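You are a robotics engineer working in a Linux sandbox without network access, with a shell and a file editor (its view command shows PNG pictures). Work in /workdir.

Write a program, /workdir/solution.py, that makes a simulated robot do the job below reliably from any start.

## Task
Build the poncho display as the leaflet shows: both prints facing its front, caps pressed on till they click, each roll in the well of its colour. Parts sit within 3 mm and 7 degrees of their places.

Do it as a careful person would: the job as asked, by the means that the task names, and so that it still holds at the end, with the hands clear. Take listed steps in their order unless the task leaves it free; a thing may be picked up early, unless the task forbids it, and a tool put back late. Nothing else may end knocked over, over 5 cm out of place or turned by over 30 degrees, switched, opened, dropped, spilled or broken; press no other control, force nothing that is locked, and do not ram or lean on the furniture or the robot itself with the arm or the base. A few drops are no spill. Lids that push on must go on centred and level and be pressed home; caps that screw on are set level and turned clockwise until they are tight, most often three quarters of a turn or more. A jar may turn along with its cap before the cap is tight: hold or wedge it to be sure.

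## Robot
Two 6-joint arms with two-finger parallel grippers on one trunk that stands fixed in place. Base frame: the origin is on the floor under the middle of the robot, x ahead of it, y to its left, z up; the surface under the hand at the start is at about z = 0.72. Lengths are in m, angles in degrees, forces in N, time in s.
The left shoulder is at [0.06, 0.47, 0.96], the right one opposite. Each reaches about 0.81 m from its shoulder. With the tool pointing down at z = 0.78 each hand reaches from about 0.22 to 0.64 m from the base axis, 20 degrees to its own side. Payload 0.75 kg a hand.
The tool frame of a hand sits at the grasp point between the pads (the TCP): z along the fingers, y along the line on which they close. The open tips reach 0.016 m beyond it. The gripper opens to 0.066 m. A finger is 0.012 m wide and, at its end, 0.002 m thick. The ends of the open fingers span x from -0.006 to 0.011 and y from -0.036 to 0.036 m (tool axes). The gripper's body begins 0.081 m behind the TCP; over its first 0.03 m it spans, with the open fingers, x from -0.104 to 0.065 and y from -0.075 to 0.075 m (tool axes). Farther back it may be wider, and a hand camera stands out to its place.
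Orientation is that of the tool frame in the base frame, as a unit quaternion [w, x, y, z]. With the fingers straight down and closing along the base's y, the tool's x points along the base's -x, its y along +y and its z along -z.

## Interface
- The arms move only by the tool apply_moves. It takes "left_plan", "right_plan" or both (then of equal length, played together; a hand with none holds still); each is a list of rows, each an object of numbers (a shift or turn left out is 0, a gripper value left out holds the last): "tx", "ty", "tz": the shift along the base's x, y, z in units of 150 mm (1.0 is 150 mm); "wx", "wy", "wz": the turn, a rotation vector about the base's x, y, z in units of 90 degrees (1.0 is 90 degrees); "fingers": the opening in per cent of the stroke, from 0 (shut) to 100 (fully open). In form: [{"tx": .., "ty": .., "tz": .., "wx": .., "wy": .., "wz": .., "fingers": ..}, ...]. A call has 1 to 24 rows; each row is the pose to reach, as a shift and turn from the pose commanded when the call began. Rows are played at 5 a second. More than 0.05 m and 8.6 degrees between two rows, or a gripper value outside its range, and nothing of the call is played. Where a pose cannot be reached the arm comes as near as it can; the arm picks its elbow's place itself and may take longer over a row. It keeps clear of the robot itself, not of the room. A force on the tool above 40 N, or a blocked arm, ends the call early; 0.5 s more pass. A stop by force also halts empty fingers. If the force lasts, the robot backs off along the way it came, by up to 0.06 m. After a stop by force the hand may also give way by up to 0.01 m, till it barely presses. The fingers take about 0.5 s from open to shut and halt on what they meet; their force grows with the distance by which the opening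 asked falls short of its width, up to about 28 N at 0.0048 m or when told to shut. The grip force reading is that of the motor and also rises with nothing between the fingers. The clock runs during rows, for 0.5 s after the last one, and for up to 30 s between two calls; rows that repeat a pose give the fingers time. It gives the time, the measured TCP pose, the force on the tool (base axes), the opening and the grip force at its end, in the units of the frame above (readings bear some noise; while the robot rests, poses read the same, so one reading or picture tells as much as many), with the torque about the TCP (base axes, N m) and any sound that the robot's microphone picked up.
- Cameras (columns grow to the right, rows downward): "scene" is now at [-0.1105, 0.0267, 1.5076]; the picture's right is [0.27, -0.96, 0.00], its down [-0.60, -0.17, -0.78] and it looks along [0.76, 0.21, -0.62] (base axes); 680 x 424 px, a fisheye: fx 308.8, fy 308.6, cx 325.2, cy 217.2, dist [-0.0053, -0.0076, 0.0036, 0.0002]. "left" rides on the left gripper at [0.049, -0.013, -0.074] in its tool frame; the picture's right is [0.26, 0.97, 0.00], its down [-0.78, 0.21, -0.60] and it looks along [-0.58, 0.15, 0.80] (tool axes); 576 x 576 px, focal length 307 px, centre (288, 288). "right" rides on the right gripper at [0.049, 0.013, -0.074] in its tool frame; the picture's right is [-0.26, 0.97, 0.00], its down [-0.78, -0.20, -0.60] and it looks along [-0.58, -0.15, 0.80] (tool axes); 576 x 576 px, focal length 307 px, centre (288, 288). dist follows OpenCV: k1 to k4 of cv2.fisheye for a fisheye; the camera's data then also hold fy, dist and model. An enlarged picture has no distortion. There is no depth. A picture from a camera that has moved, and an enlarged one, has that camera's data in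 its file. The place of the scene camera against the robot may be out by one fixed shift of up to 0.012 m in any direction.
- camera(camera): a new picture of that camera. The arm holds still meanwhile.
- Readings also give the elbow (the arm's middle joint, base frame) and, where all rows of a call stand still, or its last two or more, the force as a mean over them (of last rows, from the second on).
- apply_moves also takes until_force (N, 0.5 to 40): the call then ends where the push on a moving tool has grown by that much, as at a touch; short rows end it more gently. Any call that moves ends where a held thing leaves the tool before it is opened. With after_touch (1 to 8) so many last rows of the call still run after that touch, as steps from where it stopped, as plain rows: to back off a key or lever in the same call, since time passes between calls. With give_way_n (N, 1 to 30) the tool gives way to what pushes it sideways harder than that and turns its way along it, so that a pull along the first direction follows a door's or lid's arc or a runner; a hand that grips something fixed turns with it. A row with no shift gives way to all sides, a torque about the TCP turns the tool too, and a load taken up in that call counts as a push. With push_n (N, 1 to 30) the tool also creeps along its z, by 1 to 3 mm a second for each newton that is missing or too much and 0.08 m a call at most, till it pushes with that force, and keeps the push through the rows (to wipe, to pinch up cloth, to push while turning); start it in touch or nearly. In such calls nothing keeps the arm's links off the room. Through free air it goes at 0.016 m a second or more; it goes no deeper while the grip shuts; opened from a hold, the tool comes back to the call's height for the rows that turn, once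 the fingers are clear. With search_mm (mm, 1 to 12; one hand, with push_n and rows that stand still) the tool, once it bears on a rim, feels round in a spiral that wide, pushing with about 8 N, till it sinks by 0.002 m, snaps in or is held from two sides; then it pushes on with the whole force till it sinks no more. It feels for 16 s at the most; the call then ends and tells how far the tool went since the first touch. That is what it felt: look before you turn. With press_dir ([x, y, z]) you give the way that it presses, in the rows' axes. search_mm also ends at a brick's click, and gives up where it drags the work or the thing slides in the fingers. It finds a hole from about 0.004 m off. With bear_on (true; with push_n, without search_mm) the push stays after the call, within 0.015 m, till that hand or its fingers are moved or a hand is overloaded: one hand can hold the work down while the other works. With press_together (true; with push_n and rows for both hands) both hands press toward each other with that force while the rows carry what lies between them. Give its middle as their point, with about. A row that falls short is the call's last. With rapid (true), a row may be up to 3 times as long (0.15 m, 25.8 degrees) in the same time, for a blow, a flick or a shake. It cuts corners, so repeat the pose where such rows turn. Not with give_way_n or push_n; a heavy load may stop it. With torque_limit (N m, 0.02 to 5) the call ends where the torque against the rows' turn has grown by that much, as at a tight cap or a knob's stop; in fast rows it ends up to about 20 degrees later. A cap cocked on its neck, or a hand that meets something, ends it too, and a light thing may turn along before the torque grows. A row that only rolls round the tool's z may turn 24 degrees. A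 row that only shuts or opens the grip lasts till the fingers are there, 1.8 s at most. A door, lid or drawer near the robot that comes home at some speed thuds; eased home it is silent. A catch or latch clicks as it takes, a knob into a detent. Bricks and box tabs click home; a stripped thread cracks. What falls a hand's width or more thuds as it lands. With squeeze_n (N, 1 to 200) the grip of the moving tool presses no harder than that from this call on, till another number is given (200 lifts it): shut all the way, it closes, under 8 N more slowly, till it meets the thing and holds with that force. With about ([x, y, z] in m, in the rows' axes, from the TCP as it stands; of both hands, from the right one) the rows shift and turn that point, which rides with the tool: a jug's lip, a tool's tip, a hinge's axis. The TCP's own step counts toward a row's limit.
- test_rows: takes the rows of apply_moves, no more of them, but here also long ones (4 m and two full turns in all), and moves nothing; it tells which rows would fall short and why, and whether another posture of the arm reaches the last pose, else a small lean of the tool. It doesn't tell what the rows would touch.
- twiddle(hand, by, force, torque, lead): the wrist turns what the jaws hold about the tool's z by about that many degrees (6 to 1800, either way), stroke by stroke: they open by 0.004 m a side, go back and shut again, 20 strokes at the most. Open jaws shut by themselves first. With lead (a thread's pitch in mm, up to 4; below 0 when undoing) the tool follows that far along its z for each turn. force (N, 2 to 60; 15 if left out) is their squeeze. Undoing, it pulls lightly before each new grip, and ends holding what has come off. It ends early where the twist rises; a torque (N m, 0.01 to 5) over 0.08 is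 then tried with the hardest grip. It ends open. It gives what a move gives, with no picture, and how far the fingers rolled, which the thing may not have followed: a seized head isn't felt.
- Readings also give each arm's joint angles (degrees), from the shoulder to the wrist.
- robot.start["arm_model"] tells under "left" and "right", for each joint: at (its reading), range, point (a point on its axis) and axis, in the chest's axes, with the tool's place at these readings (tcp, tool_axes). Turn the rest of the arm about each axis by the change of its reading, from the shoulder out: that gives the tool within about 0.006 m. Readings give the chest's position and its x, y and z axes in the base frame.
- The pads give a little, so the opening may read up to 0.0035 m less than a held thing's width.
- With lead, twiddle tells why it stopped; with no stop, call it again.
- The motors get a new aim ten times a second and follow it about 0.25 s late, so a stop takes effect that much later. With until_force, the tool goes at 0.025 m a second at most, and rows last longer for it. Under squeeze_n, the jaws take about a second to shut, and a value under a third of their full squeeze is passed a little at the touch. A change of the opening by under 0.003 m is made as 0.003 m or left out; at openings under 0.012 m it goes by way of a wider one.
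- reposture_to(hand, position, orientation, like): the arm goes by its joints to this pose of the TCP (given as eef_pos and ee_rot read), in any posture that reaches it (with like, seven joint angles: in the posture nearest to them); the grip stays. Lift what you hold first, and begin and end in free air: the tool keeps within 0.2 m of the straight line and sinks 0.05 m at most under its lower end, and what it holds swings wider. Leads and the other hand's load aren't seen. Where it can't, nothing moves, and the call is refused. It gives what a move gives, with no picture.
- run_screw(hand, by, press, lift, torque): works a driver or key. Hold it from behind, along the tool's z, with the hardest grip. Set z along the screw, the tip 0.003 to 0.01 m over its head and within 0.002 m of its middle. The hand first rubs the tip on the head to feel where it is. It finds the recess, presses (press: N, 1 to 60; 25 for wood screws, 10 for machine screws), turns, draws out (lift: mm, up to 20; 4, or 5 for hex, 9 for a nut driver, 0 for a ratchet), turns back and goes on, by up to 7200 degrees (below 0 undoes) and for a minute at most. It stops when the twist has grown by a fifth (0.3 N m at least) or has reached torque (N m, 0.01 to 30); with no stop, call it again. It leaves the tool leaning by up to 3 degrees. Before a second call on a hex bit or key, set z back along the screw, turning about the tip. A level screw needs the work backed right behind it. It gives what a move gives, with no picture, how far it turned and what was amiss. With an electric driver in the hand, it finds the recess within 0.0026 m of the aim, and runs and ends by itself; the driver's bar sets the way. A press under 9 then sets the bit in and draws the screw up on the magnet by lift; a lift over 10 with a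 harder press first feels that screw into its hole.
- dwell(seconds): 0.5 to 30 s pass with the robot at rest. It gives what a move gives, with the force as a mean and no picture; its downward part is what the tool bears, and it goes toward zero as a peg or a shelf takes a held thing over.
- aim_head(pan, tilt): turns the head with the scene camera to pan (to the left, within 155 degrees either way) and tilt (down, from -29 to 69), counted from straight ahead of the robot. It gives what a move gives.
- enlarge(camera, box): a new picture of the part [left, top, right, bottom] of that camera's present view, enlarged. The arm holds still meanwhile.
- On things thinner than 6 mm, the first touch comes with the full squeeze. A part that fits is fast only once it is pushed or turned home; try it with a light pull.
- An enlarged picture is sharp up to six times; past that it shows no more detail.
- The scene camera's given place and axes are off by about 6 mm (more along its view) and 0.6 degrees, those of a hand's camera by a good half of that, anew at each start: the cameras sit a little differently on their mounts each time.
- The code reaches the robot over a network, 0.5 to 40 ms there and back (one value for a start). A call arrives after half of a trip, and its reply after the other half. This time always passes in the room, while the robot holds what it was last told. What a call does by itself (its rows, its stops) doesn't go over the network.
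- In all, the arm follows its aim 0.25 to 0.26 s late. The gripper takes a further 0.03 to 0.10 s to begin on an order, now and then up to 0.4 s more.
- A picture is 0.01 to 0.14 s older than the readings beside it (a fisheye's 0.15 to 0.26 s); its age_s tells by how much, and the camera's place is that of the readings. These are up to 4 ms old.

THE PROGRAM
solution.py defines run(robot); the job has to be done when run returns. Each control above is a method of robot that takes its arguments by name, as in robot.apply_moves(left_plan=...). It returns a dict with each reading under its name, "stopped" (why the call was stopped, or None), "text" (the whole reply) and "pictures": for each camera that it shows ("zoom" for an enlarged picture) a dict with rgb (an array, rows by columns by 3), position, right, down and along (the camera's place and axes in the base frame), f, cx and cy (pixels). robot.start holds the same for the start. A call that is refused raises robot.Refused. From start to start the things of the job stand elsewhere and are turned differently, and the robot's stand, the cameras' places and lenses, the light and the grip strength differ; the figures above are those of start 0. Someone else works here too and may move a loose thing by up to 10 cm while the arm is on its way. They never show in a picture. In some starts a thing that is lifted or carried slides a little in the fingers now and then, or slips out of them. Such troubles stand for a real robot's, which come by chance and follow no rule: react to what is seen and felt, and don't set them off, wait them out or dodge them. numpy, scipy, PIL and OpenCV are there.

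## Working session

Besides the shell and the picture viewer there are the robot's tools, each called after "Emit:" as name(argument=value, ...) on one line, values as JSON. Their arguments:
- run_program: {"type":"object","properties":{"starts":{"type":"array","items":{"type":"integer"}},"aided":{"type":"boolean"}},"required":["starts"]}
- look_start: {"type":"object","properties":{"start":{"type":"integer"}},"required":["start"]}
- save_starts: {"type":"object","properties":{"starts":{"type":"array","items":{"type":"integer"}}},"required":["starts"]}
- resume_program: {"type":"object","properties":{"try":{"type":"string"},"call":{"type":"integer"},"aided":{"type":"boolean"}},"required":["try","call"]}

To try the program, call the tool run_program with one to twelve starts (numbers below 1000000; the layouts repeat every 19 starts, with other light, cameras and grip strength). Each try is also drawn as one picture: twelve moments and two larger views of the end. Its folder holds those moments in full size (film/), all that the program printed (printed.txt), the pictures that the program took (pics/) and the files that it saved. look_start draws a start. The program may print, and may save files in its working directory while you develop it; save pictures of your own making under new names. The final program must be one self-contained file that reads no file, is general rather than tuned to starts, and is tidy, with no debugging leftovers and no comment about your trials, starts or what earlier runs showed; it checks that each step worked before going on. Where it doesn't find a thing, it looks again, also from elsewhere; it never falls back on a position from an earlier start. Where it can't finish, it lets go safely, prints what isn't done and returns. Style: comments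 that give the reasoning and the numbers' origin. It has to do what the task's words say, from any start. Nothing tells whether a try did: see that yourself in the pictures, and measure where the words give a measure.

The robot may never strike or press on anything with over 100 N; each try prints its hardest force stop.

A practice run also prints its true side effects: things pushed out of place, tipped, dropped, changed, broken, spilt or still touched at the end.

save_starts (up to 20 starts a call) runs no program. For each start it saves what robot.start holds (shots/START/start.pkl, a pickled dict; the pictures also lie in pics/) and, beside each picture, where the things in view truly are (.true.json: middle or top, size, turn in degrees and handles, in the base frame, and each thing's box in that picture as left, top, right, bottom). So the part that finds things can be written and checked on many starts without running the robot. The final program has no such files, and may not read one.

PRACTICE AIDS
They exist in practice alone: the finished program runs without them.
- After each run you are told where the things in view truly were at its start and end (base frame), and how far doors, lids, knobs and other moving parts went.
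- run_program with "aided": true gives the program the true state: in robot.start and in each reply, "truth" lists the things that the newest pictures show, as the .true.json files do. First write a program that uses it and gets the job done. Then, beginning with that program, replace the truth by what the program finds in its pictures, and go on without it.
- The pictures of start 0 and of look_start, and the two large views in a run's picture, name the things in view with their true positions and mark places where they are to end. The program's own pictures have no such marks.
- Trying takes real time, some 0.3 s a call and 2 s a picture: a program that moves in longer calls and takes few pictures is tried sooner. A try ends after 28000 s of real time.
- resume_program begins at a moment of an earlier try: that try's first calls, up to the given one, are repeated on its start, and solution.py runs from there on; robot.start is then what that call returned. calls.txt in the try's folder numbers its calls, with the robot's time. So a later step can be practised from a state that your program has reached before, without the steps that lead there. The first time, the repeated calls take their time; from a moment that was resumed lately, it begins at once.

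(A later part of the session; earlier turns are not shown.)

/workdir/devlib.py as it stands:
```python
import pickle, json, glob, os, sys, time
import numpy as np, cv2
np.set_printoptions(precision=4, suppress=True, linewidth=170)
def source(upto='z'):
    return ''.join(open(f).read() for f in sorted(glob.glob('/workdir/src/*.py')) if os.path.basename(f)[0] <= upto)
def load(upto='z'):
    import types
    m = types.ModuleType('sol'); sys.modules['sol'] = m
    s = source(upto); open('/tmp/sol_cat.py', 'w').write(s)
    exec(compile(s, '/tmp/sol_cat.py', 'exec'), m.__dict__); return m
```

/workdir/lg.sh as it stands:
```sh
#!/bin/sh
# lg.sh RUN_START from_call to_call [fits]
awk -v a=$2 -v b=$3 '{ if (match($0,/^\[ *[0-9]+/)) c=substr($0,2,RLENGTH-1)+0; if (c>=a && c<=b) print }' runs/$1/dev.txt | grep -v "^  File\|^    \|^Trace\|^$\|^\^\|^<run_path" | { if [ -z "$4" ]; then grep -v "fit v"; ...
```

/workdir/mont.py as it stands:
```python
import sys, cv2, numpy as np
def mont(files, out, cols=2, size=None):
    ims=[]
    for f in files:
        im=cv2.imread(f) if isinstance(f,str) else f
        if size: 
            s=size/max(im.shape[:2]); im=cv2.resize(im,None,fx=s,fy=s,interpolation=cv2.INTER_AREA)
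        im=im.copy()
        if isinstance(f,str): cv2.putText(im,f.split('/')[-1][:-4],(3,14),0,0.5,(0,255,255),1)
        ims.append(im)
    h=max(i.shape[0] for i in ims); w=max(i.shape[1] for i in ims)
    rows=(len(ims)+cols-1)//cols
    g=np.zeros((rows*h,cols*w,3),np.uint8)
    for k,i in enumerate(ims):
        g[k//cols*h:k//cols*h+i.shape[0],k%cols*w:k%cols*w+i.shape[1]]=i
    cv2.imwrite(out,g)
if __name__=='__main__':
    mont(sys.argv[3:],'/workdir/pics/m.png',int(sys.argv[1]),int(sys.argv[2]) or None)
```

```bash
cd /workdir; cat src/c_vision.py src/d_belief.py
```

```text
# ------------------------------------------------------------------------------- pictures

class View:
    """A pinhole picture from one camera, which stood at a frame of the filter."""

    def __init__(self, picture, eye):
        self.eye, self.rgb, self.focal = eye, picture['rgb'], picture['f']
        self.centre = np.array([picture['cx'], picture['cy']]) - 0.5
        self.size = np.array(self.rgb.shape[1::-1])
        self.smooth = cv2.GaussianBlur(self.rgb.astype(np.float32), (0, 0), 0.8)
        self.grey = None
        self._grain = {}

    def pixels(self, points):
        return points[..., :2] / np.maximum(points[..., 2:], 0.005) * self.focal + self.centre

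    def shows(self, points):
        pixels = self.pixels(points)
        return (points[..., 2] > 0.02) & (pixels > 3).all(-1) & (pixels < self.size - 4).all(-1)

    @staticmethod
    def read(image, pixels):
        """The values of an image at a list or a table of pixels; 0 outside it."""
        shape = pixels.shape[:-1] + image.shape[2:]
        if not pixels.size:
            return np.zeros(shape)
        return cv2.remap(image, pixels.reshape(len(pixels), -1, 2).astype(np.float32), None,
                         cv2.INTER_LINEAR).reshape(shape)

    def trace(self, relative, edges):
        """Edge samples as pixels, their normals there, and the pixels' rate with the part's twist."""
        rotation, points = relative[:3, :3], carry(relative, edges[:, :3])
        lens = np.zeros((len(edges), 2, 3))
        lens[:, 0, 0] = lens[:, 1, 1] = 1
        lens[:, :, 2] = -points[:, :2] / points[:, 2:]
        lens = lens * (self.focal / points[:, 2, None, None]) @ rotation
        along = unit((lens @ edges[:, 3:, None])[..., 0])
        rates = np.concatenate([lens, np.cross(edges[:, None, :3], lens)], -1)
        return self.pixels(points), np.c_[along[:, 1], -along[:, 0]], rates

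    def grain(self, blur):
        """The direction of edges at each pixel, as a doubled angle, with a length up to 1."""
        if blur not in self._grain:
            dx, dy = (cv2.Sobel(self.smooth, -1, *order) / 8 for order in ((1, 0), (0, 1)))
            field_ = np.dstack([(dx * dx - dy * dy).sum(2), 2 * (dx * dy).sum(2)])
            # Faint edges count as much as strong ones once they stand out of the noise.
            length = np.linalg.norm(field_, axis=2, keepdims=True)
            self._grain[blur] = cv2.GaussianBlur(field_ / (length + 4 + 6 * np.median(length)), (0, 0), blur)
        return self._grain[blur]

    def balance(self, pixels):
        """Takes the board's grey from the dull ones among pixels that should show the board."""
        values = self.read(self.smooth, pixels)
        values = values[values.max(1) > 15]
        dull = values[values.min(1) > 0.62 * values.max(1)]
        self.grey = np.median(dull, 0) if len(dull) > 20 else np.full(3, np.median(self.smooth))

    def tones(self):
        """Hue, saturation and brightness with the board's grey as white."""
        return cv2.cvtColor((self.smooth / self.grey).astype(np.float32), cv2.COLOR_RGB2HSV)

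    def likeness(self, colour):
        """From 0 to 1 at each pixel: how well it has that colour."""
        hue, tolerance, saturations, brightnesses = COLOURS[colour]
        h, s, v = np.moveaxis(self.tones(), -1, 0)
        margins = [(tolerance - np.abs(wrapped(h - hue))) / (0.5 * tolerance),
                   (s - saturations[0]) / 0.08, (saturations[1] - s) / 0.08,
                   (v - brightnesses[0]) / 0.15, (brightnesses[1] - v) / 0.15]
        return np.clip(0.5 + np.min(margins, 0), 0, 1).astype(np.float32)

    def edge_near(self, pixels, normals, reach):
        """For each sample, how far along its normal the picture has an edge, and whether it has."""
        steps = np.arange(-reach - 2, reach + 2.01, 0.5)
        along = np.c_[-normals[:, 1], normals[:, 0]]
        lanes = []
        for side in (-2.0, 0.0, 2.0):
            at = (pixels + side * along)[:, None] + steps[:, None] * normals[:, None]
            lanes.append(cv2.remap(self.smooth, at.astype(np.float32), None, cv2.INTER_LINEAR,
                                   borderMode=cv2.BORDER_REPLICATE))
        profile = np.mean(lanes, 0)
        across = np.linalg.norm(profile[:, 4:] - profile[:, :-4], axis=2)
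        aslant = np.linalg.norm(lanes[2] - lanes[0], axis=2)[:, 3:-3] / 2
        before, here, after, steps = across[:, :-2], across[:, 1:-1], across[:, 2:], steps[3:-3]
        # An edge is a step of 5 levels or more that runs within some 25 degrees of the model's.
        peak = (here >= before) & (here > after) & (here > 5) & (aslant < 0.45 * here)
        merit = peak * np.minimum(here, 25) * np.exp(-0.5 * (steps / (0.6 * reach)) ** 2)
        best = np.arange(len(pixels)), merit.argmax(1)
        bend = np.minimum(before[best] - 2 * here[best] + after[best], -1e-6)
        return steps[best[1]] + np.clip(0.25 * (before[best] - after[best]) / bend, -1, 1), merit[best] > 0


def doubled(normals):
    return np.stack([normals[..., 0] ** 2 - normals[..., 1] ** 2, 2 * normals[..., 0] * normals[..., 1]], -1)


def visible_edges(view, shape, relative, covers=()):
    """The edge samples that are in the picture and not behind anything.

    relative is the part's pose in the camera's frame; covers are (solid, margin) in that frame."""
    eye = inverse(relative)[:3, 3]
    edges = shape.edges(eye)
    edges = edges[view.shows(carry(relative, edges[:, :3]))]
    for solid in shape.solids:
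        edges = edges[~solid.hides(eye, edges[:, :3], -0.2 * MM)]
    for solid, margin in covers:
        edges = edges[~solid.hides(np.zeros(3), carry(relative, edges[:, :3]), margin)]
    return edges


@dataclass
class Match:
    """How a shape fits a picture."""
    relative: np.ndarray            # its pose in the camera's frame
    count: int                      # edge samples that should be seen
    share: float                    # of those, the share found
    information: np.ndarray = None  # what the edges tell about a twist from that pose
    pull: np.ndarray = None
    merit: float = -np.inf


def first_guesses(view, edges, relative, doubt, count=4):
    """Twists within the doubt at which the edges fall on edges of the picture.

    Every shift in the picture is tried, for a few values of what else the doubt allows."""
    edges = edges[::len(edges) // 160 + 1]
    pixels, normals, rates = view.trace(relative, edges)
    mean = rates.mean(0)
    sway = mean @ doubt @ mean.T + np.eye(2)
    reach = int(min(3.2 * np.sqrt(np.linalg.eigvalsh(sway)[-1]), 130)) + 1
    gain = doubt @ mean.T @ np.linalg.inv(sway)
    sizes, axes = np.linalg.eigh(doubt - gain @ mean @ doubt)
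    rest = axes * np.sqrt(np.maximum(sizes, 0))
    _, sizes, axes = np.linalg.svd((normals[:, None] @ rates)[:, 0] @ rest / np.sqrt(len(edges)), full_matrices=False)
    if reach <= 4 and sizes[0] < 1.3:
        return [np.zeros(6)]
    stride = 1 + reach // 50
    steps = [min(int(2.5 * size / (2 + stride) + 0.4), most) for size, most in zip(sizes, (4, 2, 1))]
    grain = np.pad(view.grain(0.6 + 0.7 * stride), ((reach, reach), (reach, reach), (0, 0)))
    offsets = np.arange(-reach, reach + 1, stride)
    moves = np.stack(np.meshgrid(offsets, offsets), -1)
    unlikely = (moves @ np.linalg.inv(sway) * moves).sum(-1)
    peaks = []
    for values in itertools.product(*[np.arange(-n, n + 1) * 2.5 / (n + 0.5) for n in steps]):
        change = rest @ axes[:3].T @ values
        pixels, normals, _ = view.trace(relative @ twist(change), edges)
        total = np.zeros(moves.shape, np.float32)
        for (x, y), direction in zip(np.clip(pixels + 0.5, 0, view.size - 1).astype(int), doubled(normals)):
            total += grain[y:y + 2 * reach + 1:stride, x:x + 2 * reach + 1:stride] * direction.astype(np.float32)
        score = (total.sum(-1) / len(edges) - 0.006 * (unlikely + np.dot(values, values))).astype(np.float32)
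        tops = np.argwhere(score == cv2.dilate(score, np.ones((5, 5))))
        peaks += [(score[y, x], change + gain @ moves[y, x])
                  for y, x in tops[np.argsort(-score[tuple(tops.T)])[:count]]]
    guesses = []
    for _, change in sorted(peaks, key=lambda peak: -peak[0]):
        if len(guesses) < count and all(np.abs(rates @ (change - other)).mean() > 2.5 for other in guesses):
            guesses.append(change)
    return guesses


def refine(view, shape, expected, doubt, change, covers):
    """Draws the shape's edges onto the picture's, from a first guess of its twist."""
    relative, prior = expected @ twist(change), np.linalg.inv(doubt)
    for reach in (7, 5, 3, 2):
        if reach in (7, 3):
            edges = visible_edges(view, shape, relative, covers)
        if len(edges) < 12:
            return Match(expected, len(edges), 0.0)
        pixels, normals, rates = view.trace(relative, edges)
        miss, found = view.edge_near(pixels, normals, reach)
        rates = (normals[:, None] @ rates)[:, 0]
        # The shapes are true to about 0.15 mm. Neighbouring samples share that error, so a
        # whole part counts as no more than 24 independent ones.
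        noise = np.hypot(0.3, 0.15 * MM * view.focal / carry(relative, edges[:, :3])[:, 2])
        weight = found / noise ** 2 / max(1, found.sum() / 24)
        offset, step = untwist(inverse(expected) @ relative), np.zeros(6)
        for _ in range(3):
            robust = weight / (1 + ((miss - rates @ step) / np.maximum(reach / 4, noise)) ** 2)
            information = rates.T @ (rates * robust[:, None])
            step = np.linalg.solve(information + prior, rates.T @ (robust * miss) - prior @ offset)
        relative, miss = relative @ twist(step), miss - rates @ step
    share = np.mean(found * np.exp(-0.5 * (miss / (0.6 + noise)) ** 2))
    offset = untwist(inverse(expected) @ relative)
    return Match(relative, len(edges), share, information, rates.T @ (robust * miss),
                 share - 0.004 * offset @ prior @ offset)


def match(view, shape, expected, doubt, covers=()):
    """The best fit of a shape near its expected pose in the camera's frame."""
    edges = visible_edges(view, shape, expected, covers)
    if len(edges) < 12:
        return Match(expected, len(edges), 0.0)
    return max((refine(view, shape, expected, doubt, change, covers)
                for change in first_guesses(view, edges, expected, doubt)), key=lambda found: found.merit)


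def candidates(view, shape, likeness, rests, allowed):
    """Searches a view for a shape, by its colour and edges, in each of the ways it may rest.

    allowed(points) tells where in the base frame its middle may be. Gives poses, the best first."""
    eye = view.eye.world()
    camera, stride = inverse(eye), 3
    # Its middle lies on or near a pixel of its colour, even where other things hide that spot.
    near = 7 + int(0.3 * np.ptp(shape.coloured, axis=0).max() * view.focal / max(eye[2, 3] - BOARD_TOP, 0.3))
    rows, columns = np.nonzero(cv2.dilate(likeness, np.ones((near, near)))[::stride, ::stride] > 0.5)
    rays = np.c_[(np.c_[columns, rows] * stride - view.centre) / view.focal, np.ones(len(rows))] @ eye[:3, :3].T
    rays, found = rays[rays[:, 2] < -0.2], []
    for rest in rests:
        middle = carry(rest, shape.coloured).mean(0)
        places = eye[:3, 3] + rays * (middle[2] - eye[2, 3]) / rays[:, 2:]
        places = places[allowed(places)] - middle
        places = places[::len(places) // 4000 + 1]
        moves = (places @ camera[:3, :3].T).astype(np.float32)[:, None]
        probes = carry(camera @ rest, shape.coloured[::len(shape.coloured) // 20 + 1]).astype(np.float32)
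        colour = view.read(likeness, view.pixels(moves + probes)).mean(1)
        # Within a tile of 12 cm the shape shows much the same edges.
        tiles = np.where(colour > 0.4, np.floor(places[:, :2] / 0.12 + 50) @ (100, 1), 0)
        for tile in np.unique(tiles[tiles > 0]):
            chosen = np.flatnonzero(tiles == tile)
            chosen = chosen[np.argsort(-colour[chosen])[:400]]
            relative = camera @ shift(*places[chosen[0]]) @ rest
            edges = visible_edges(view, shape, relative)
            if len(edges) >= 12:
                edges = edges[::len(edges) // 120 + 1]
                points = moves[chosen] - moves[chosen[0]] + carry(relative, edges[:, :3]).astype(np.float32)
                grain = view.read(view.grain(2.0), view.pixels(points))
                score = (grain * doubled(view.trace(relative, edges)[1])).sum(-1).mean(1) + 0.4 * colour[chosen]
                found += [(score[k], shift(*places[chosen[k]]) @ rest) for k in np.argsort(-score)[:40:4]]
    return [frame for _, frame in sorted(found, key=lambda entry: -entry[0])[:400]]


def distinct(frames, points, gap, count):
    """The first few poses that put some points of a shape at least a gap apart."""
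    kept = []
    for frame in frames:
        if all(np.linalg.norm(carry(frame, points) - carry(other, points), axis=1).mean() > gap for other in kept):
            kept.append(frame)
            if len(kept) == count:
                break
    return kept


# ----------------------------------------------------------------------------- the filter

class Belief:
    """The joint covariance of all frames; each frame keeps its own best estimate."""

    def __init__(self):
        self.frames, self.covariance = [], np.zeros((0, 0))

    def join(self, frame, doubt):
        frame.slot = slice(6 * len(self.frames), 6 * len(self.frames) + 6)
        self.frames.append(frame)
        self.covariance = np.pad(self.covariance, (0, 6))
        self.loosen(frame, doubt)

    def loosen(self, frame, doubt, kept=1.0):
        """Adds doubt to a frame, of whose old error a share is kept."""
        self.covariance[frame.slot] *= kept
        self.covariance[:, frame.slot] *= kept
        self.covariance[frame.slot, frame.slot] += doubt

    def rates(self, frame, origin=None):
        """How a frame's pose against another changes with the state, as a twist in its own axes."""
        result = np.zeros((6, len(self.covariance)))
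        for link, sign in ((frame, 1), (origin, -1)):
            while link is not None:
                result[:, link.slot] += sign * link.rates()
                link = link.parent
        return adjoint(inverse(frame.world())) @ result

    def doubt(self, frame, origin=None):
        rates = self.rates(frame, origin)
        return rates @ self.covariance @ rates.T

    def fuse(self, frame, origin, found):
        """Takes in a match of a frame's shape in a picture from the camera at origin."""
        rates = self.rates(frame, origin)
        doubt = rates @ self.covariance @ rates.T + spread(0.05, 0.02)
        offset = untwist(inverse(frame.world()) @ origin.world() @ found.relative)
        after = np.linalg.inv(np.linalg.inv(doubt) + found.information)
        gain = self.covariance @ rates.T @ np.linalg.inv(doubt)
        change = gain @ after @ (found.pull + found.information @ offset)
        self.covariance -= gain @ (doubt - after) @ gain.T
        self.covariance = (self.covariance + self.covariance.T) / 2
        for each in self.frames:
            each.correct(change[each.slot])

    def saved(self):
        return self.covariance.copy(), [dict(vars(frame)) for frame in self.frames]

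    def restore(self, saved):
        self.covariance = saved[0].copy()
        for frame, values in zip(self.frames, saved[1]):
            vars(frame).update(values)

    @contextmanager
    def supposing(self):
        """Whatever is moved within this context goes back to where it was."""
        before = self.saved()
        try:
            yield
        finally:
            self.restore(before)


class Frame:
    """An estimated pose against a parent frame, or against the base."""

    def __init__(self, belief, local, doubt, parent=None):
        self.belief, self.local, self.parent = belief, local, parent
        belief.join(self, doubt)

    def world(self):
        return self.local if self.parent is None else self.parent.world() @ self.local

    def rates(self):
        return adjoint(self.world())

    def correct(self, change):
        self.local = self.local @ twist(change)


class Joints:
    """An arm's readings and the constant offsets by which its joints truly differ from them."""
    parent = None

    def __init__(self, belief, hand):
        self.belief, self.hand, self.reading, self.offset = belief, hand, np.zeros(6), np.zeros(6)
        # The task says that a hand lies some millimetres and up to 6 degrees off: the degrees
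        # have to be in the wrist, as the long links would make centimetres of them.
        belief.join(self, np.diag(np.radians([1.0, 1.0, 1.5, 3.5, 3.5, 3.5]) ** 2))

    def true(self):
        return self.reading + self.offset

    def world(self):
        return tool_at(self.hand, self.true())

    def rates(self):
        return jacobian(self.hand, self.true())

    def correct(self, change):
        self.offset = self.offset + change
        # A linear step leaves an error of the order of its square.
        self.belief.loosen(self, np.eye(6) * (0.5 * change @ change) ** 2)


class Part(Frame):
    """A thing of the job. Its parent is the tool that holds it, the plinth it sits in, or none."""

    def __init__(self, belief, name, shape, colour):
        super().__init__(belief, np.eye(4), spread(1, 1))
        self.name, self.shape, self.colour = name, shape, colour
        self.known = False

    def solids(self):
        frame = self.world()
        return [solid.at(frame) for solid in self.shape.solids]

    def corners(self):
        return np.vstack([solid.corners for solid in self.solids()])

    def unsettle(self, doubt, kept=1.0):
        """Adds doubt, but none about a round part's own axis: no picture would ever settle that."""
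        axes = np.r_[np.ones(5), 0 if self.shape.outline else 1]
        self.belief.loosen(self, doubt * np.outer(axes, axes), kept)

    def put(self, frame, doubt, parent=None):
        """Starts the estimate anew from a pose in the base frame."""
        self.parent, self.known = parent, True
        self.local = frame if parent is None else inverse(parent.world()) @ frame
        self.unsettle(doubt, kept=0.0)

    def move(self, change):
        """Changes the estimate in its own axes; its error stays the same motion in the room."""
        into, covariance = adjoint(inverse(change)), self.belief.covariance
        self.local = self.local @ change
        covariance[self.slot] = into @ covariance[self.slot]
        covariance[:, self.slot] = covariance[:, self.slot] @ into.T

    def lose(self):
        """Keeps the last pose only as a hint for the search."""
        self.local, self.parent, self.known = self.world(), None, False

    def twins(self):
        """The turns after which a post or a roll looks much the same; a lying one may be end for end."""
        turns = turn_z(np.arange(0, 360, 90 if self.shape is POST else 360))
        if self.shape in (POST, ROLL) and tilt_of(self.world()) > 45:
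            high = self.shape.solids[0].corners[:, 2].max()
            turns = np.vstack([turns, shift(z=high) @ turn_x(180) @ turns])
        return turns
```

```bash
cd /workdir; python3 rep.py 015_start55 3 500 1n 2n 3n
```

```text
(no output)
```

View /workdir/pics/m.png

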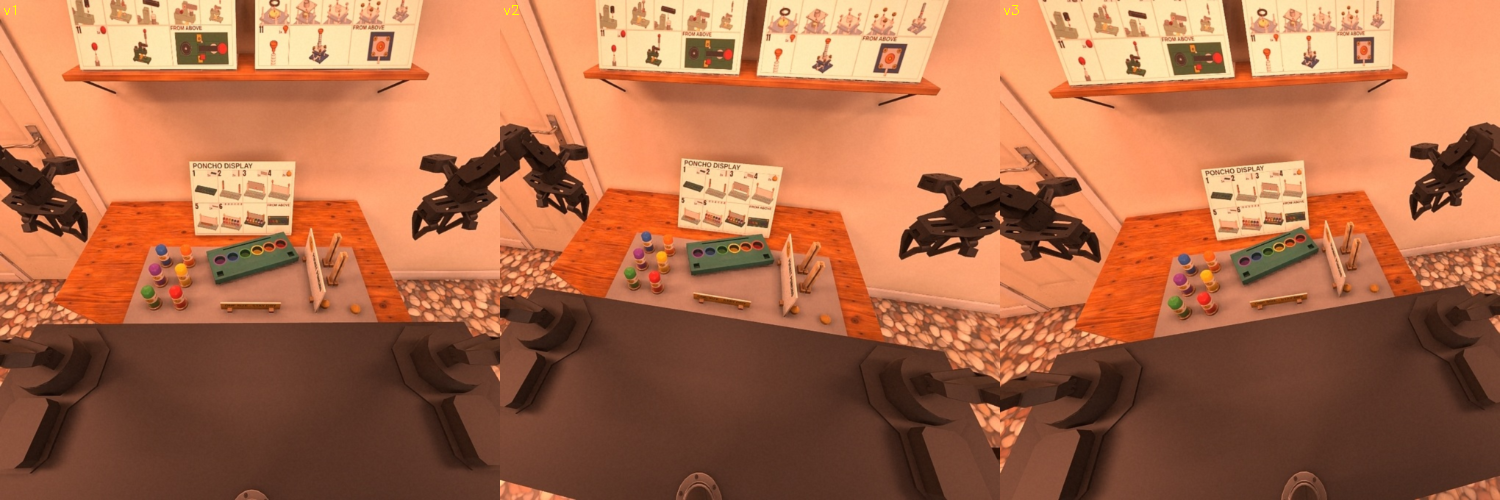

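Emit:
save_starts(starts=[55,100,101,102,103,104,105,106,107,108,109,110,111,112,113,114,115,116,117,118])

```text
shots/55: start.pkl, pics/000_scene.true.json, pics/000_right.true.json, pics/000_left.true.json
shots/100: start.pkl, pics/000_scene.true.json, pics/000_right.true.json, pics/000_left.true.json
shots/101: start.pkl, pics/000_scene.true.json, pics/000_right.true.json, pics/000_left.true.json
shots/102: start.pkl, pics/000_scene.true.json, pics/000_right.true.json, pics/000_left.true.json
shots/103: start.pkl, pics/000_scene.true.json, pics/000_right.true.json, pics/000_left.true.json
shots/104: start.pkl, pics/000_scene.true.json, pics/000_right.true.json, pics/000_left.true.json
shots/105: start.pkl, pics/000_scene.true.json, pics/000_right.true.json, pics/000_left.true.json
shots/106: start.pkl, pics/000_scene.true.json, pics/000_right.true.json, pics/000_left.true.json
shots/107: start.pkl, pics/000_scene.true.json, pics/000_right.true.json, pics/000_left.true.json
shots/108: start.pkl, pics/000_scene.true.json, pics/000_right.true.json, pics/000_left.true.json
shots/109: start.pkl, pics/000_scene.true.json, pics/000_right.true.json, pics/000_left.true.json
shots/110: start.pkl, pics/000_scene.true.json, pics/000_right.true.json, pics/000_left.true.json
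shots/111: start.pkl, pics/000_scene.true.json, pics/000_right.true.json, pics/000_left.true.json
shots/112: start.pkl, pics/000_scene.true.json, pics/000_right.true.json, pics/000_left.true.json
shots/113: start.pkl, pics/000_scene.true.json, pics/000_right.true.json, pics/000_left.true.json
shots/114: start.pkl, pics/000_scene.true.json, pics/000_right.true.json, pics/000_left.true.json
shots/115: start.pkl, pics/000_scene.true.json, pics/000_right.true.json, pics/000_left.true.json
shots/116: start.pkl, pics/000_scene.true.json, pics/000_right.true.json, pics/000_left.true.json
shots/117: start.pkl, pics/000_scene.true.json, pics/000_right.true.json, pics/000_left.true.json
shots/118: start.pkl, pics/000_scene.true.json, pics/000_right.true.json, pics/000_left.true.json
```

```bash
cd /workdir; ./lg.sh 015_start46 0 400 | grep -v " move \|push\|HAUL\|HOOK\|BURDEN" | sed -n '30,130p'
```

```text
[42 53s] CONFIRM plinth 93
[46 60s] CONFIRM plinth 62
[49 64s] CONFIRM plinth 94
[52 68s] CONFIRM plinth 82
[52 68s] CHECKPOINT step4 cpu 24
[52 68s] STEP 5 place_plinth []
[53 68s] LEG strip cost 2.3 right home [x27 z33 lean44 head180 rolled]
[53 68s] LEG strip cost 2.5 left home [x-27 z33 lean22 head-0 rolled]
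[58 82s] CONFIRM plinth 76
[62 90s] CONFIRM plinth 54
[92 119s] CONFIRM plinth 53
[113 139s] CONFIRM plinth 56
[116 145s] CONFIRM plinth 71
[116 145s] LEG strip cost 2.4 left home [x0 z33 lean22 head-0 rolled]
[116 145s] CHECKPOINT step5 cpu 30
[116 145s] STEP 6 fit_post [0]
[117 145s] SITS post False [432.3 34.7 -20.6 -0.1 -0.3 -90.5]
[117 145s] LEG post cost 4.8 right rest [x-0 z90 lean37 head-90] -> [x0 z90 lean60 head90]
[122 161s] CONFIRM post 148
[122 161s] CONFIRM post 146
[124 166s] GRIP right 0 -> 21.3
[127 168s] CONFIRM post 100 grip [x1 z90 lean37 head-92] [53.9 1.7 72.3]
[130 177s] CONFIRM post 90 grip [x1 z91 lean37 head-92] [53.8 1.6 73.2]
[130 177s] CONFIRM plinth 114
[132 183s] GRIP right 46 -> 46.2
[135 185s] CONFIRM post 140
[135 185s] CONFIRM post 138
[135 185s] LEG post cost 0.5 left home [x0 z90 lean60 head90]
[139 196s] CONFIRM post 111
[139 196s] CONFIRM post 127
[141 201s] GRIP left 0 -> 21.1
[144 203s] CONFIRM post 100 grip [x-0 z89 lean60 head91] [77.1 0.8 44.4]
[149 216s] CONFIRM post 12 grip [x-0 z89 lean60 head90] [77.3 0.7 44. ]
[149 216s] CONFIRM plinth 48
[151 226s] HEIGHT_OVER post -5.6 rel [-0.3 3.8 -5.7 0.3 -0.1 0.1]
[152 228s] HEIGHT_OVER post -0.4 rel [-1.2 2.4 -0.5 0.3 0. 0.3]
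[152 228s] HEIGHT_OVER post -0.4 rel [-1.2 2.4 -0.5 0.3 0. 0.3]
[153 229s] HEIGHT_OVER post 0.6 rel [-1. 1.6 0.5 0.3 0.5 -0.3]
[153 229s] HEIGHT_OVER post 0.6 rel [-1. 1.6 0.5 0.3 0.5 -0.3]
[155 229s] CONFIRM post 13 grip [x-0 z89 lean60 head90] [77.7 0. 43.5]
[155 229s] CONFIRM plinth 42
[155 229s] HEIGHT_OVER post -19.5 rel [-0.8 0.7 -19.5 0. 0. 0. ]
[155 229s] HEIGHT_OVER post -19.5 rel [-0.8 0.7 -19.5 0. 0. 0. ]
[156 233s] GRIP left 46 -> 45.9
[159 235s] CONFIRM plinth 37
[159 235s] CONFIRM post 49
[159 235s] CONFIRM post 46
[159 235s] SITS post False [1.1 -3. -8.8 1. 0.2 3.8]
[159 235s] TROUBLE Traceback (most recent call last):
[160 239s] GRIP left 58 -> 58.1
[162 241s] SITS post False [1.1 -3. -8.8 1. 0.2 3.8]
[162 241s] LEG post cost 0.2 left home [x0 z70 lean60 head90]
[165 244s] CONFIRM post 37
[165 244s] CONFIRM post 42
[167 249s] GRIP left 0 -> 21.6
[170 250s] CONFIRM post 17 grip [x-1 z61 lean59 head91] [49.8 -1. 36.2]
[174 258s] CONFIRM post 20 grip [x-1 z61 lean59 head91] [49.9 -1. 36.4]
[174 258s] CONFIRM plinth 57
[178 261s] CONFIRM post 15 grip [x-1 z60 lean59 head91] [48.5 -1. 35.9]
[178 261s] CONFIRM plinth 53
[180 271s] HEIGHT_OVER post -4.7 rel [1. 4.5 -4.8 0.5 -0.1 0.2]
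[181 273s] HEIGHT_OVER post 2.8 rel [0.9 4.4 2.6 0.7 -0.1 0. ]
[182 278s] HEIGHT_OVER post -8.3 rel [-0.1 -4.4 -8.4 -0.7 0.2 -0.5]
[182 278s] HEIGHT_OVER post -8.3 rel [-0.1 -4.4 -8.4 -0.7 0.2 -0.5]
[183 279s] HEIGHT_OVER post 3.0 rel [0.7 -0.9 2.9 0.3 0.5 -0.5]
[184 284s] HEIGHT_OVER post 2.0 rel [1.3 -0.5 1.9 0.2 0.3 -0.3]
[184 284s] HEIGHT_OVER post 2.0 rel [1.3 -0.5 1.9 0.2 0.3 -0.3]
[186 284s] CONFIRM post 0 grip [x-1 z60 lean59 head91] [48.4 -1. 36. ]
[186 284s] CONFIRM plinth 39
[186 284s] HEIGHT_OVER post -17.6 rel [1.5 -1.1 -17.6 0.2 0.2 -0.4]
[186 284s] HEIGHT_OVER post -17.6 rel [1.5 -1.1 -17.6 0.2 0.2 -0.4]
[187 286s] GRIP left 46 -> 46.2
[190 288s] CONFIRM plinth 44
[190 288s] CONFIRM post 53
[190 288s] CONFIRM post 56
[190 288s] SITS post False [0.7 -4.3 -2.4 0.5 -0. 3.2]
[190 288s] TROUBLE Traceback (most recent call last):
[191 292s] GRIP left 58 -> 58.3
[193 294s] SITS post False [0.7 -4.3 -2.4 0.5 -0. 3.2]
[193 294s] LEG post cost 0.2 left home [x0 z70 lean60 head90]
[196 296s] CONFIRM post 43
[196 296s] CONFIRM post 44
[198 301s] GRIP left 0 -> 21.3
[201 303s] CONFIRM post 18 grip [x-1 z63 lean58 head90] [51.5 -0.3 37.1]
[205 311s] CONFIRM post 19 grip [x-0 z63 lean59 head91] [51.7 -0.4 37.1]
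[205 311s] CONFIRM plinth 54
[207 321s] HEIGHT_OVER post -6.2 rel [0.2 3. -6.3 0.4 -0.2 0.1]
[208 322s] HEIGHT_OVER post 1.6 rel [0.3 2.9 1.4 0.5 -0.2 -0.1]
[208 322s] HEIGHT_OVER post 1.6 rel [0.3 2.9 1.4 0.5 -0.2 -0.1]
[209 324s] HEIGHT_OVER post 6.7 rel [0.7 3. 6.4 0.9 0.6 -0.4]
[210 328s] HEIGHT_OVER post 2.5 rel [1.2 0.6 2.4 0.2 0.3 -0.4]
[210 328s] HEIGHT_OVER post 2.5 rel [1.2 0.6 2.4 0.2 0.3 -0.4]
[212 328s] CONFIRM post 7 grip [x-0 z63 lean60 head90] [52.1 0.2 36.3]
[212 328s] CONFIRM plinth 37
[212 328s] HEIGHT_OVER post -17.2 rel [0.6 -0.5 -17.6 -0.9 1. -0.1]
[212 328s] HEIGHT_OVER post -17.2 rel [0.6 -0.5 -17.6 -0.9 1. -0.1]
[213 330s] GRIP left 46 -> 46.2
[216 333s] CONFIRM plinth 40
[216 333s] CONFIRM post 34
[216 333s] CONFIRM post 40
[216 333s] SITS post False [0.8 -3.8 -2.4 0.9 0. 3.5]
```

```bash
cd /workdir; ./lg.sh 015_start46 145 165 f | grep -v " move \|push\|HEIGHT"
```

```text
[149 216s] fit v59 l post n=74 share=0.66 d=[0.2 -0.4 -0. -0.1 -0.1 0.4] 0.1s
[149 216s] fit v60 s post n=0 share=0.00 d=[0. 0. 0. 0. 0. 0.] 0.0s
[149 216s] fit v59 l post n=74 share=0.67 d=[0.2 -0.6 0.1 -0.3 -0.2 0.5] 0.3s
[149 216s] fit v60 s post n=0 share=0.00 d=[0. 0. 0. 0. 0. 0.] 0.0s
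[149 216s] CONFIRM post 12 grip [x-0 z89 lean60 head90] [77.3 0.7 44. ]
[149 216s] fit v60 s plinth n=232 share=0.95 d=[-0.2 -0. 0. -0. -0. -0.1] 0.1s
[149 216s] fit v59 l plinth n=5 share=0.00 d=[0. 0. 0. 0. 0. 0.] 0.0s
[149 216s] CONFIRM plinth 48
[155 229s] fit v61 l post n=68 share=0.70 d=[0.7 -0.7 -0. -0.2 -0.4 0.2] 0.2s
[155 229s] fit v62 s post n=0 share=0.00 d=[0. 0. 0. 0. 0. 0.] 0.0s
[155 229s] fit v61 l post n=68 share=0.69 d=[0.7 -0.9 -0.4 -0. -0.3 0.3] 0.3s
[155 229s] fit v62 s post n=0 share=0.00 d=[0. 0. 0. 0. 0. 0.] 0.0s
[155 229s] CONFIRM post 13 grip [x-0 z89 lean60 head90] [77.7 0. 43.5]
[155 229s] fit v62 s plinth n=215 share=0.95 d=[0.3 -0. -0. 0. 0. -0.1] 0.4s
[155 229s] fit v61 l plinth n=18 share=0.99 d=[-0.2 -0.1 -0.3 -0. 0. 0.1] 0.0s
[155 229s] CONFIRM plinth 42
[156 233s] GRIP left 46 -> 45.9
[159 235s] fit v64 s plinth n=205 share=0.93 d=[0. -0.1 -0. 0. 0. -0. ] 0.4s
[159 235s] fit v63 l plinth n=36 share=0.97 d=[-0.6 -0.2 -0.4 -0.1 0. 0.1] 0.1s
[159 235s] CONFIRM plinth 37
[159 235s] fit v63 l post n=155 share=0.74 d=[-0. -2.8 -8.2 0.8 0.1 3.4] 0.4s
[159 235s] fit v64 s post n=46 share=0.76 d=[1. -0. -0.5 0.3 0.1 0.3] 0.0s
[159 235s] CONFIRM post 49
[159 235s] fit v63 l post n=155 share=0.72 d=[-0. -1.1 0.1 -0.5 -0. -0.1] 0.2s
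[159 235s] fit v64 s post n=42 share=0.78 d=[0.1 -0.1 -0.5 0.3 0. 0.2] 0.0s
[159 235s] fit v63 l post n=105 share=0.70 d=[-1.4 0.1 -0.3 0. 0.8 -0.1] 0.2s
[159 235s] fit v64 s post n=25 share=0.72 d=[-0.2 -0. -1.2 0.1 -0.6 0.1] 0.0s
[159 235s] fit v63 l post n=106 share=0.71 d=[0.1 1.4 0.2 0.7 -0. -0.1] 0.2s
[159 235s] fit v64 s post n=23 share=0.78 d=[-0. 0.3 -1.1 -0.5 -0.1 0.1] 0.0s
[159 235s] fit v63 l post n=155 share=0.57 d=[1. -0.1 0.4 -0. -0.4 -0. ] 0.1s
[159 235s] fit v64 s post n=23 share=0.73 d=[0.1 0.1 -1.3 -0.1 0.7 0.1] 0.0s
[159 235s] CONFIRM post 46
[159 235s] SITS post False [1.1 -3. -8.8 1. 0.2 3.8]
[159 235s] TROUBLE Traceback (most recent call last):
[160 239s] GRIP left 58 -> 58.1
[162 241s] fit v65 s green roll n=63 share=0.40 d=[-0.3 -0.2 -0.1 -0. 0.1 -0. ] 0.0s
[162 241s] fit v65 s cap n=90 share=0.48 d=[-0.3 0.1 -0.2 0. 0. -0. ] 0.0s
[162 241s] SITS post False [1.1 -3. -8.8 1. 0.2 3.8]
[162 241s] LEG post cost 0.2 left home [x0 z70 lean60 head90]
[165 244s] fit v66 l post n=150 share=0.74 d=[0.2 -3.1 -0.1 -0. 0.2 2.3] 0.3s
[165 244s] fit v67 s post n=0 share=0.00 d=[0. 0. 0. 0. 0. 0.] 0.0s
[165 244s] CONFIRM post 37
[165 244s] fit v66 l post n=155 share=0.77 d=[0.1 -0.6 2.5 0.4 -0. 0.3] 0.2s
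[165 244s] fit v67 s post n=0 share=0.00 d=[0. 0. 0. 0. 0. 0.] 0.0s
[165 244s] fit v66 l post n=103 share=0.71 d=[-0.7 -0. -0.9 -0. 0.2 0.2] 0.2s
[165 244s] fit v67 s post n=0 share=0.00 d=[0. 0. 0. 0. 0. 0.] 0.0s
[165 244s] fit v66 l post n=103 share=0.69 d=[0. 0.7 -0.2 0.1 -0. 0.2] 0.2s
[165 244s] fit v67 s post n=0 share=0.00 d=[0. 0. 0. 0. 0. 0.] 0.0s
[165 244s] fit v66 l post n=155 share=0.51 d=[0.2 -0. 0.5 -0. 0.1 -0. ] 0.1s
[165 244s] fit v67 s post n=0 share=0.00 d=[0. 0. 0. 0. 0. 0.] 0.0s
[165 244s] CONFIRM post 42
```

```bash
cd /workdir; python3 rep.py 015_start46 3 600 61 62 63 64 63n 64n
```

```text
(no output)
```

View /workdir/pics/m.png

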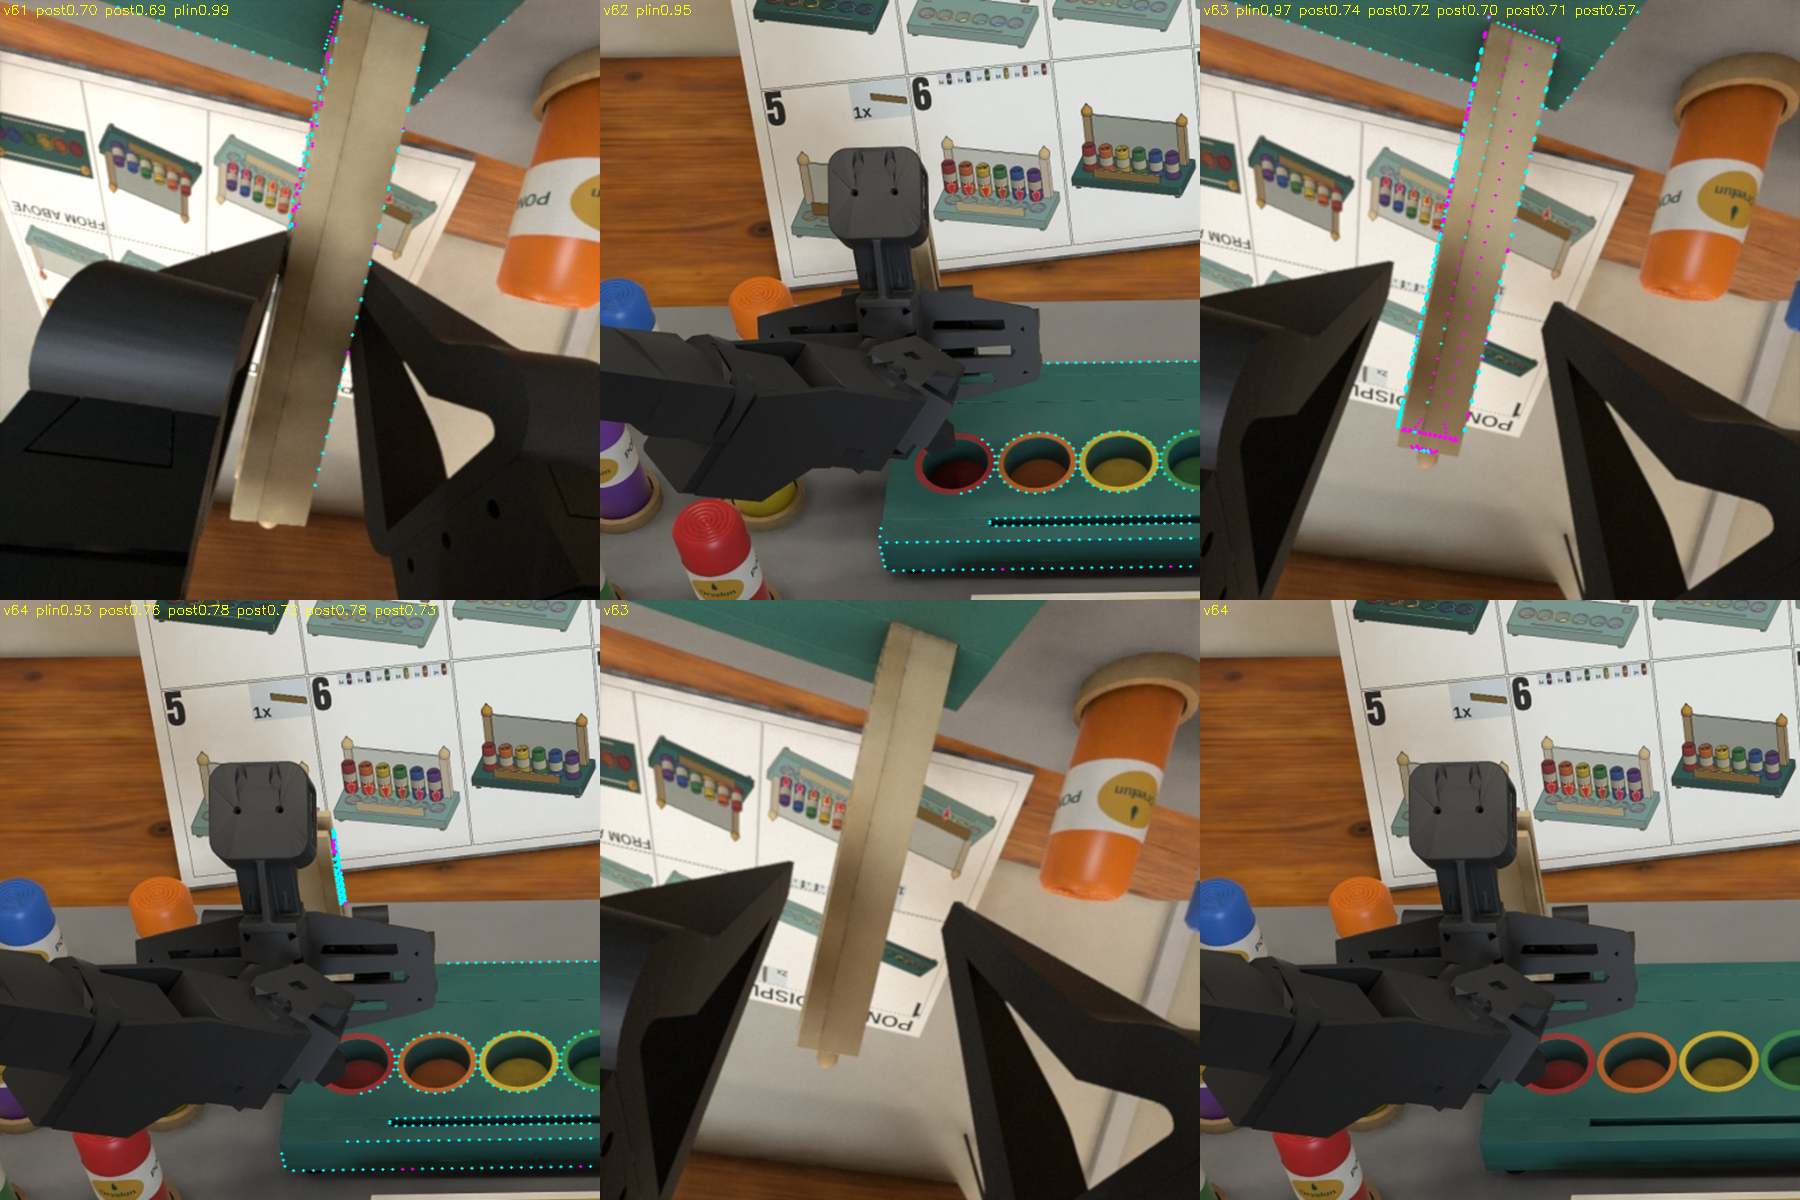

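```bash
cd /workdir; ./lg.sh 015_start46 216 275 | grep -v "push\|CONFIRM plinth" | head -70
```

```text
[216 333s] CONFIRM post 34
[216 333s] CONFIRM post 40
[216 333s] SITS post False [0.8 -3.8 -2.4 0.9 0. 3.5]
[216 333s] TROUBLE Traceback (most recent call last):
[217 336s] GRIP left 58 -> 58.1
[218 338s] l move 1.9s to [0.464,0.142,0.858] err [0.6 -0. 0. ] w=58.1 F=[6.9,-8.5,-7.4]
[219 338s] SITS post False [0.8 -3.8 -2.4 0.9 0. 3.5]
[219 338s] LEG post cost 0.2 left home [x0 z70 lean60 head90]
[220 340s] l move 2.7s to [0.494,0.14,0.841] err [-0.5 0.3 -1. ] w=46.2 F=[-6.2,7.7,4.9]
[222 340s] CONFIRM post 44
[222 340s] CONFIRM post 49
[223 344s] l move 3.4s to [0.534,0.143,0.815] err [-1. 1. -1.] w=46.2 F=[-7.6,7.9,4.9]
[224 345s] GRIP left 0 -> 21.3
[225 347s] l move 2.0s to [0.534,0.143,0.849] err [-0.2 1.2 -2.5] w=21.3 F=[6.9,-6.3,-8.5]
[227 347s] CONFIRM post 20 grip [x-1 z67 lean60 head87] [57.5 -1.6 35.1]
[228 350s] l move 3.6s to [0.54,0.146,0.85] err [-0.6 0. -0.5] w=21.3 F=[8.9,-10.5,-8.0]
[229 355s] l move 4.2s to [0.55,0.138,0.845] err [0.2 1.1 -0.7] w=21.3 F=[-8.2,8.1,3.3]
[231 355s] CONFIRM post 18 grip [x-1 z59 lean61 head87] [50.6 -1.6 31.1]
[232 357s] l move 2.4s to [0.55,0.139,0.853] err [0.2 1.1 -2.5] w=21.3 F=[0.7,-1.1,-8.4]
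[233 359s] l move 1.8s to [0.544,0.14,0.838] err [-0.4 0.3 -0.5] w=21.3 F=[0.4,-1.0,3.3]
[235 359s] CONFIRM post 16 grip [x-1 z60 lean61 head87] [51.6 -1.6 31.4]
[237 369s] HEIGHT_OVER post -1.0 rel [2.3 7. -1.3 0.8 -0.9 0.7]
[238 371s] l move 1.5s to [0.542,0.146,0.842] err [-1.7 -0.7 -0.9] w=21.1 F=[8.4,-9.9,-8.7]
[239 375s] l move 4.4s to [0.544,0.14,0.839] err [0.2 0.5 -0.5] w=21.1 F=[-9.3,8.4,3.3]
[241 375s] CONFIRM post 17 grip [x-1 z61 lean73 head86] [56.8 -0.6 23.1]
[242 377s] l move 2.2s to [0.544,0.14,0.846] err [-0.6 0.7 -1.9] w=21.1 F=[1.4,-0.8,-8.2]
[243 381s] l move 3.3s to [0.541,0.14,0.84] err [-0.7 0.3 -1.7] w=21.1 F=[0.4,0.0,3.8]
[245 381s] CONFIRM post 21 grip [x-1 z60 lean73 head87] [55.2 -0.6 22.9]
[247 391s] HEIGHT_OVER post -1.2 rel [1.6 6.2 -1.5 0.8 -0.7 0.6]
[248 392s] l move 1.6s to [0.538,0.146,0.841] err [-0.5 0.2 -2.1] w=21.3 F=[6.7,-6.5,-9.4]
[249 395s] l move 2.7s to [0.525,0.139,0.837] err [-0.9 -0.1 0. ] w=21.3 F=[-5.7,8.6,6.2]
[251 395s] CONFIRM post 42 grip [x-1 z58 lean82 head87] [56.8 -0.5 15.3]
[252 399s] l move 4.2s to [0.524,0.139,0.845] err [-1.1 -0.5 -0.9] w=21.3 F=[5.3,-6.9,-11.1]
[253 402s] l move 2.4s to [0.523,0.138,0.835] err [0.5 1. 2.1] w=21.3 F=[-6.9,7.6,10.7]
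[255 402s] CONFIRM post 57 grip [x-1 z58 lean83 head87] [56.9 -0.5 15.3]
[257 413s] HEIGHT_OVER post 2.3 rel [2.1 1.3 2.1 1. -0. 0.1]
[258 415s] l move 1.6s to [0.53,0.144,0.839] err [-0.3 -0. -1.3] w=21.3 F=[5.7,-7.0,-11.2]
[259 417s] l move 2.7s to [0.523,0.138,0.835] err [-1. -0.9 3.2] w=21.3 F=[-8.2,8.8,11.4]
[261 417s] CONFIRM post 52 grip [x-0 z58 lean83 head88] [56.9 -0.5 15.8]
[263 427s] HEIGHT_OVER post 2.6 rel [3.7 1.4 2.3 1. -0.3 0.2]
[264 429s] l move 1.5s to [0.53,0.142,0.839] err [-0.4 -0.3 -2.2] w=21.3 F=[7.4,-9.3,-10.7]
[264 429s] TROUBLE call last):
[265 431s] l move 2.0s to [0.53,0.142,0.867] err [0.7 1.6 -1. ] w=21.3 F=[6.2,-8.6,-10.0]
[267 431s] CONFIRM green roll 13
[267 431s] TROUBLE Traceback (most recent call last):
[268 434s] l move 2.8s to [0.531,0.144,0.896] err [-0.3 1.8 -1.2] w=21.3 F=[6.4,-9.2,-9.3]
[270 434s] CONFIRM orange roll 0
[270 434s] SITS post False [0.4 1.1 87.6 0.5 0.1 0. ]
[270 434s] LEG post cost inf 
[270 434s] TROUBLE Traceback (most recent call last):
[271 437s] l move 3.2s to [0.53,0.145,0.925] err [-0.9 1.5 -1.3] w=21.3 F=[5.8,-8.0,-9.8]
[271 437s] CHECKPOINT step6 cpu 87
[271 437s] STEP 7 withdraw []
[272 437s] TROUBLE Traceback (most recent call last):
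[273 440s] l move 2.7s to [0.529,0.147,0.954] err [-0.1 1.6 -2.4] w=21.3 F=[0.3,0.2,-8.2]
[274 440s] TROUBLE Traceback (most recent call last):
[275 442s] l move 2.4s to [0.529,0.149,0.981] err [0.8 1.6 -1.9] w=21.3 F=[-0.3,0.5,-8.8]
```

```bash
cd /workdir; grep -n "STEP\|LEG\|TROUBLE" runs/015_start42/dev.txt | cut -c1-150 | sed -n '1,45p'
```

```text
1:[  0     0s] STEP 1 survey []
81:[ 20     5s] STEP 2 read_wells []
85:[ 22     5s] STEP 3 calibrate ['left']
103:[ 36    44s] STEP 4 calibrate ['right']
124:[ 51    69s] STEP 5 place_plinth []
126:[ 52    69s] LEG strip cost 1.9 right home [x27 z33 lean44 head-180 rolled] 0.3s cpu
128:[ 52    69s] LEG strip cost 2.4 right home [x-0 z33 lean22 head-180 rolled] 0.3s cpu
201:[119   151s] LEG strip cost 2.3 right home [x-0 z33 lean22 head-180 rolled] 0.2s cpu
204:[119   151s] STEP 6 fit_post [0]
208:[120   151s] LEG post cost 4.7 right rest [x0 z70 lean49 head-90] -> [x0 z90 lean49 head90] 0.8s cpu
255:[138   185s] LEG post cost 0.4 left home [x-0 z90 lean49 head90] 0.2s cpu
324:[162   234s] STEP 7 fit_post [1]
332:[165   234s] LEG post cost 0.2 right home [x-0 z70 lean60 head-90] 0.1s cpu
401:[190   288s] STEP 8 fit_sign []
404:[191   288s] LEG sign cost 4.5 right home [x67 z120 lean55 head-180 rolled] 0.1s cpu
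471:[218   343s] STEP 9 fit_cap [0]
475:[219   343s] LEG cap cost 10.1 right rest [x1 z22 lean30 head135] -> [x-0 z21 lean20 head0] 0.5s cpu
500:[237   377s] LEG cap cost inf  0.3s cpu
501:[237   377s] TROUBLE Traceback (most recent call last):
516:[240   382s] LEG cap cost inf  0.2s cpu
517:[240   382s] TROUBLE Traceback (most recent call last):
531:[243   386s] LEG cap cost inf  0.3s cpu
532:[243   386s] TROUBLE Traceback (most recent call last):
547:[246   389s] LEG cap cost inf  0.2s cpu
548:[246   389s] TROUBLE Traceback (most recent call last):
562:[249   393s] LEG cap cost inf  0.3s cpu
563:[249   393s] TROUBLE Traceback (most recent call last):
577:[252   396s] LEG cap cost inf  0.3s cpu
578:[252   396s] TROUBLE Traceback (most recent call last):
591:[254   400s] STEP 10 withdraw []
595:[256   405s] STEP 11 fit_cap [1]
599:[257   405s] LEG cap cost 1.9 right home [x5 z20 lean20 head180 rolled] 0.1s cpu
662:[290   453s] STEP 12 fit_cap [0]
666:[291   453s] LEG cap cost inf  0.2s cpu
667:[291   453s] TROUBLE Traceback (most recent call last):
682:[294   458s] LEG cap cost inf  0.2s cpu
683:[294   458s] TROUBLE Traceback (most recent call last):
698:[297   461s] LEG cap cost inf  0.3s cpu
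699:[297   461s] TROUBLE Traceback (most recent call last):
714:[300   465s] LEG cap cost inf  0.2s cpu
715:[300   465s] TROUBLE Traceback (most recent call last):
730:[303   469s] LEG cap cost inf  0.2s cpu
731:[303   469s] TROUBLE Traceback (most recent call last):
747:[306   472s] LEG cap cost inf  0.2s cpu
748:[306   472s] TROUBLE Traceback (most recent call last):
```

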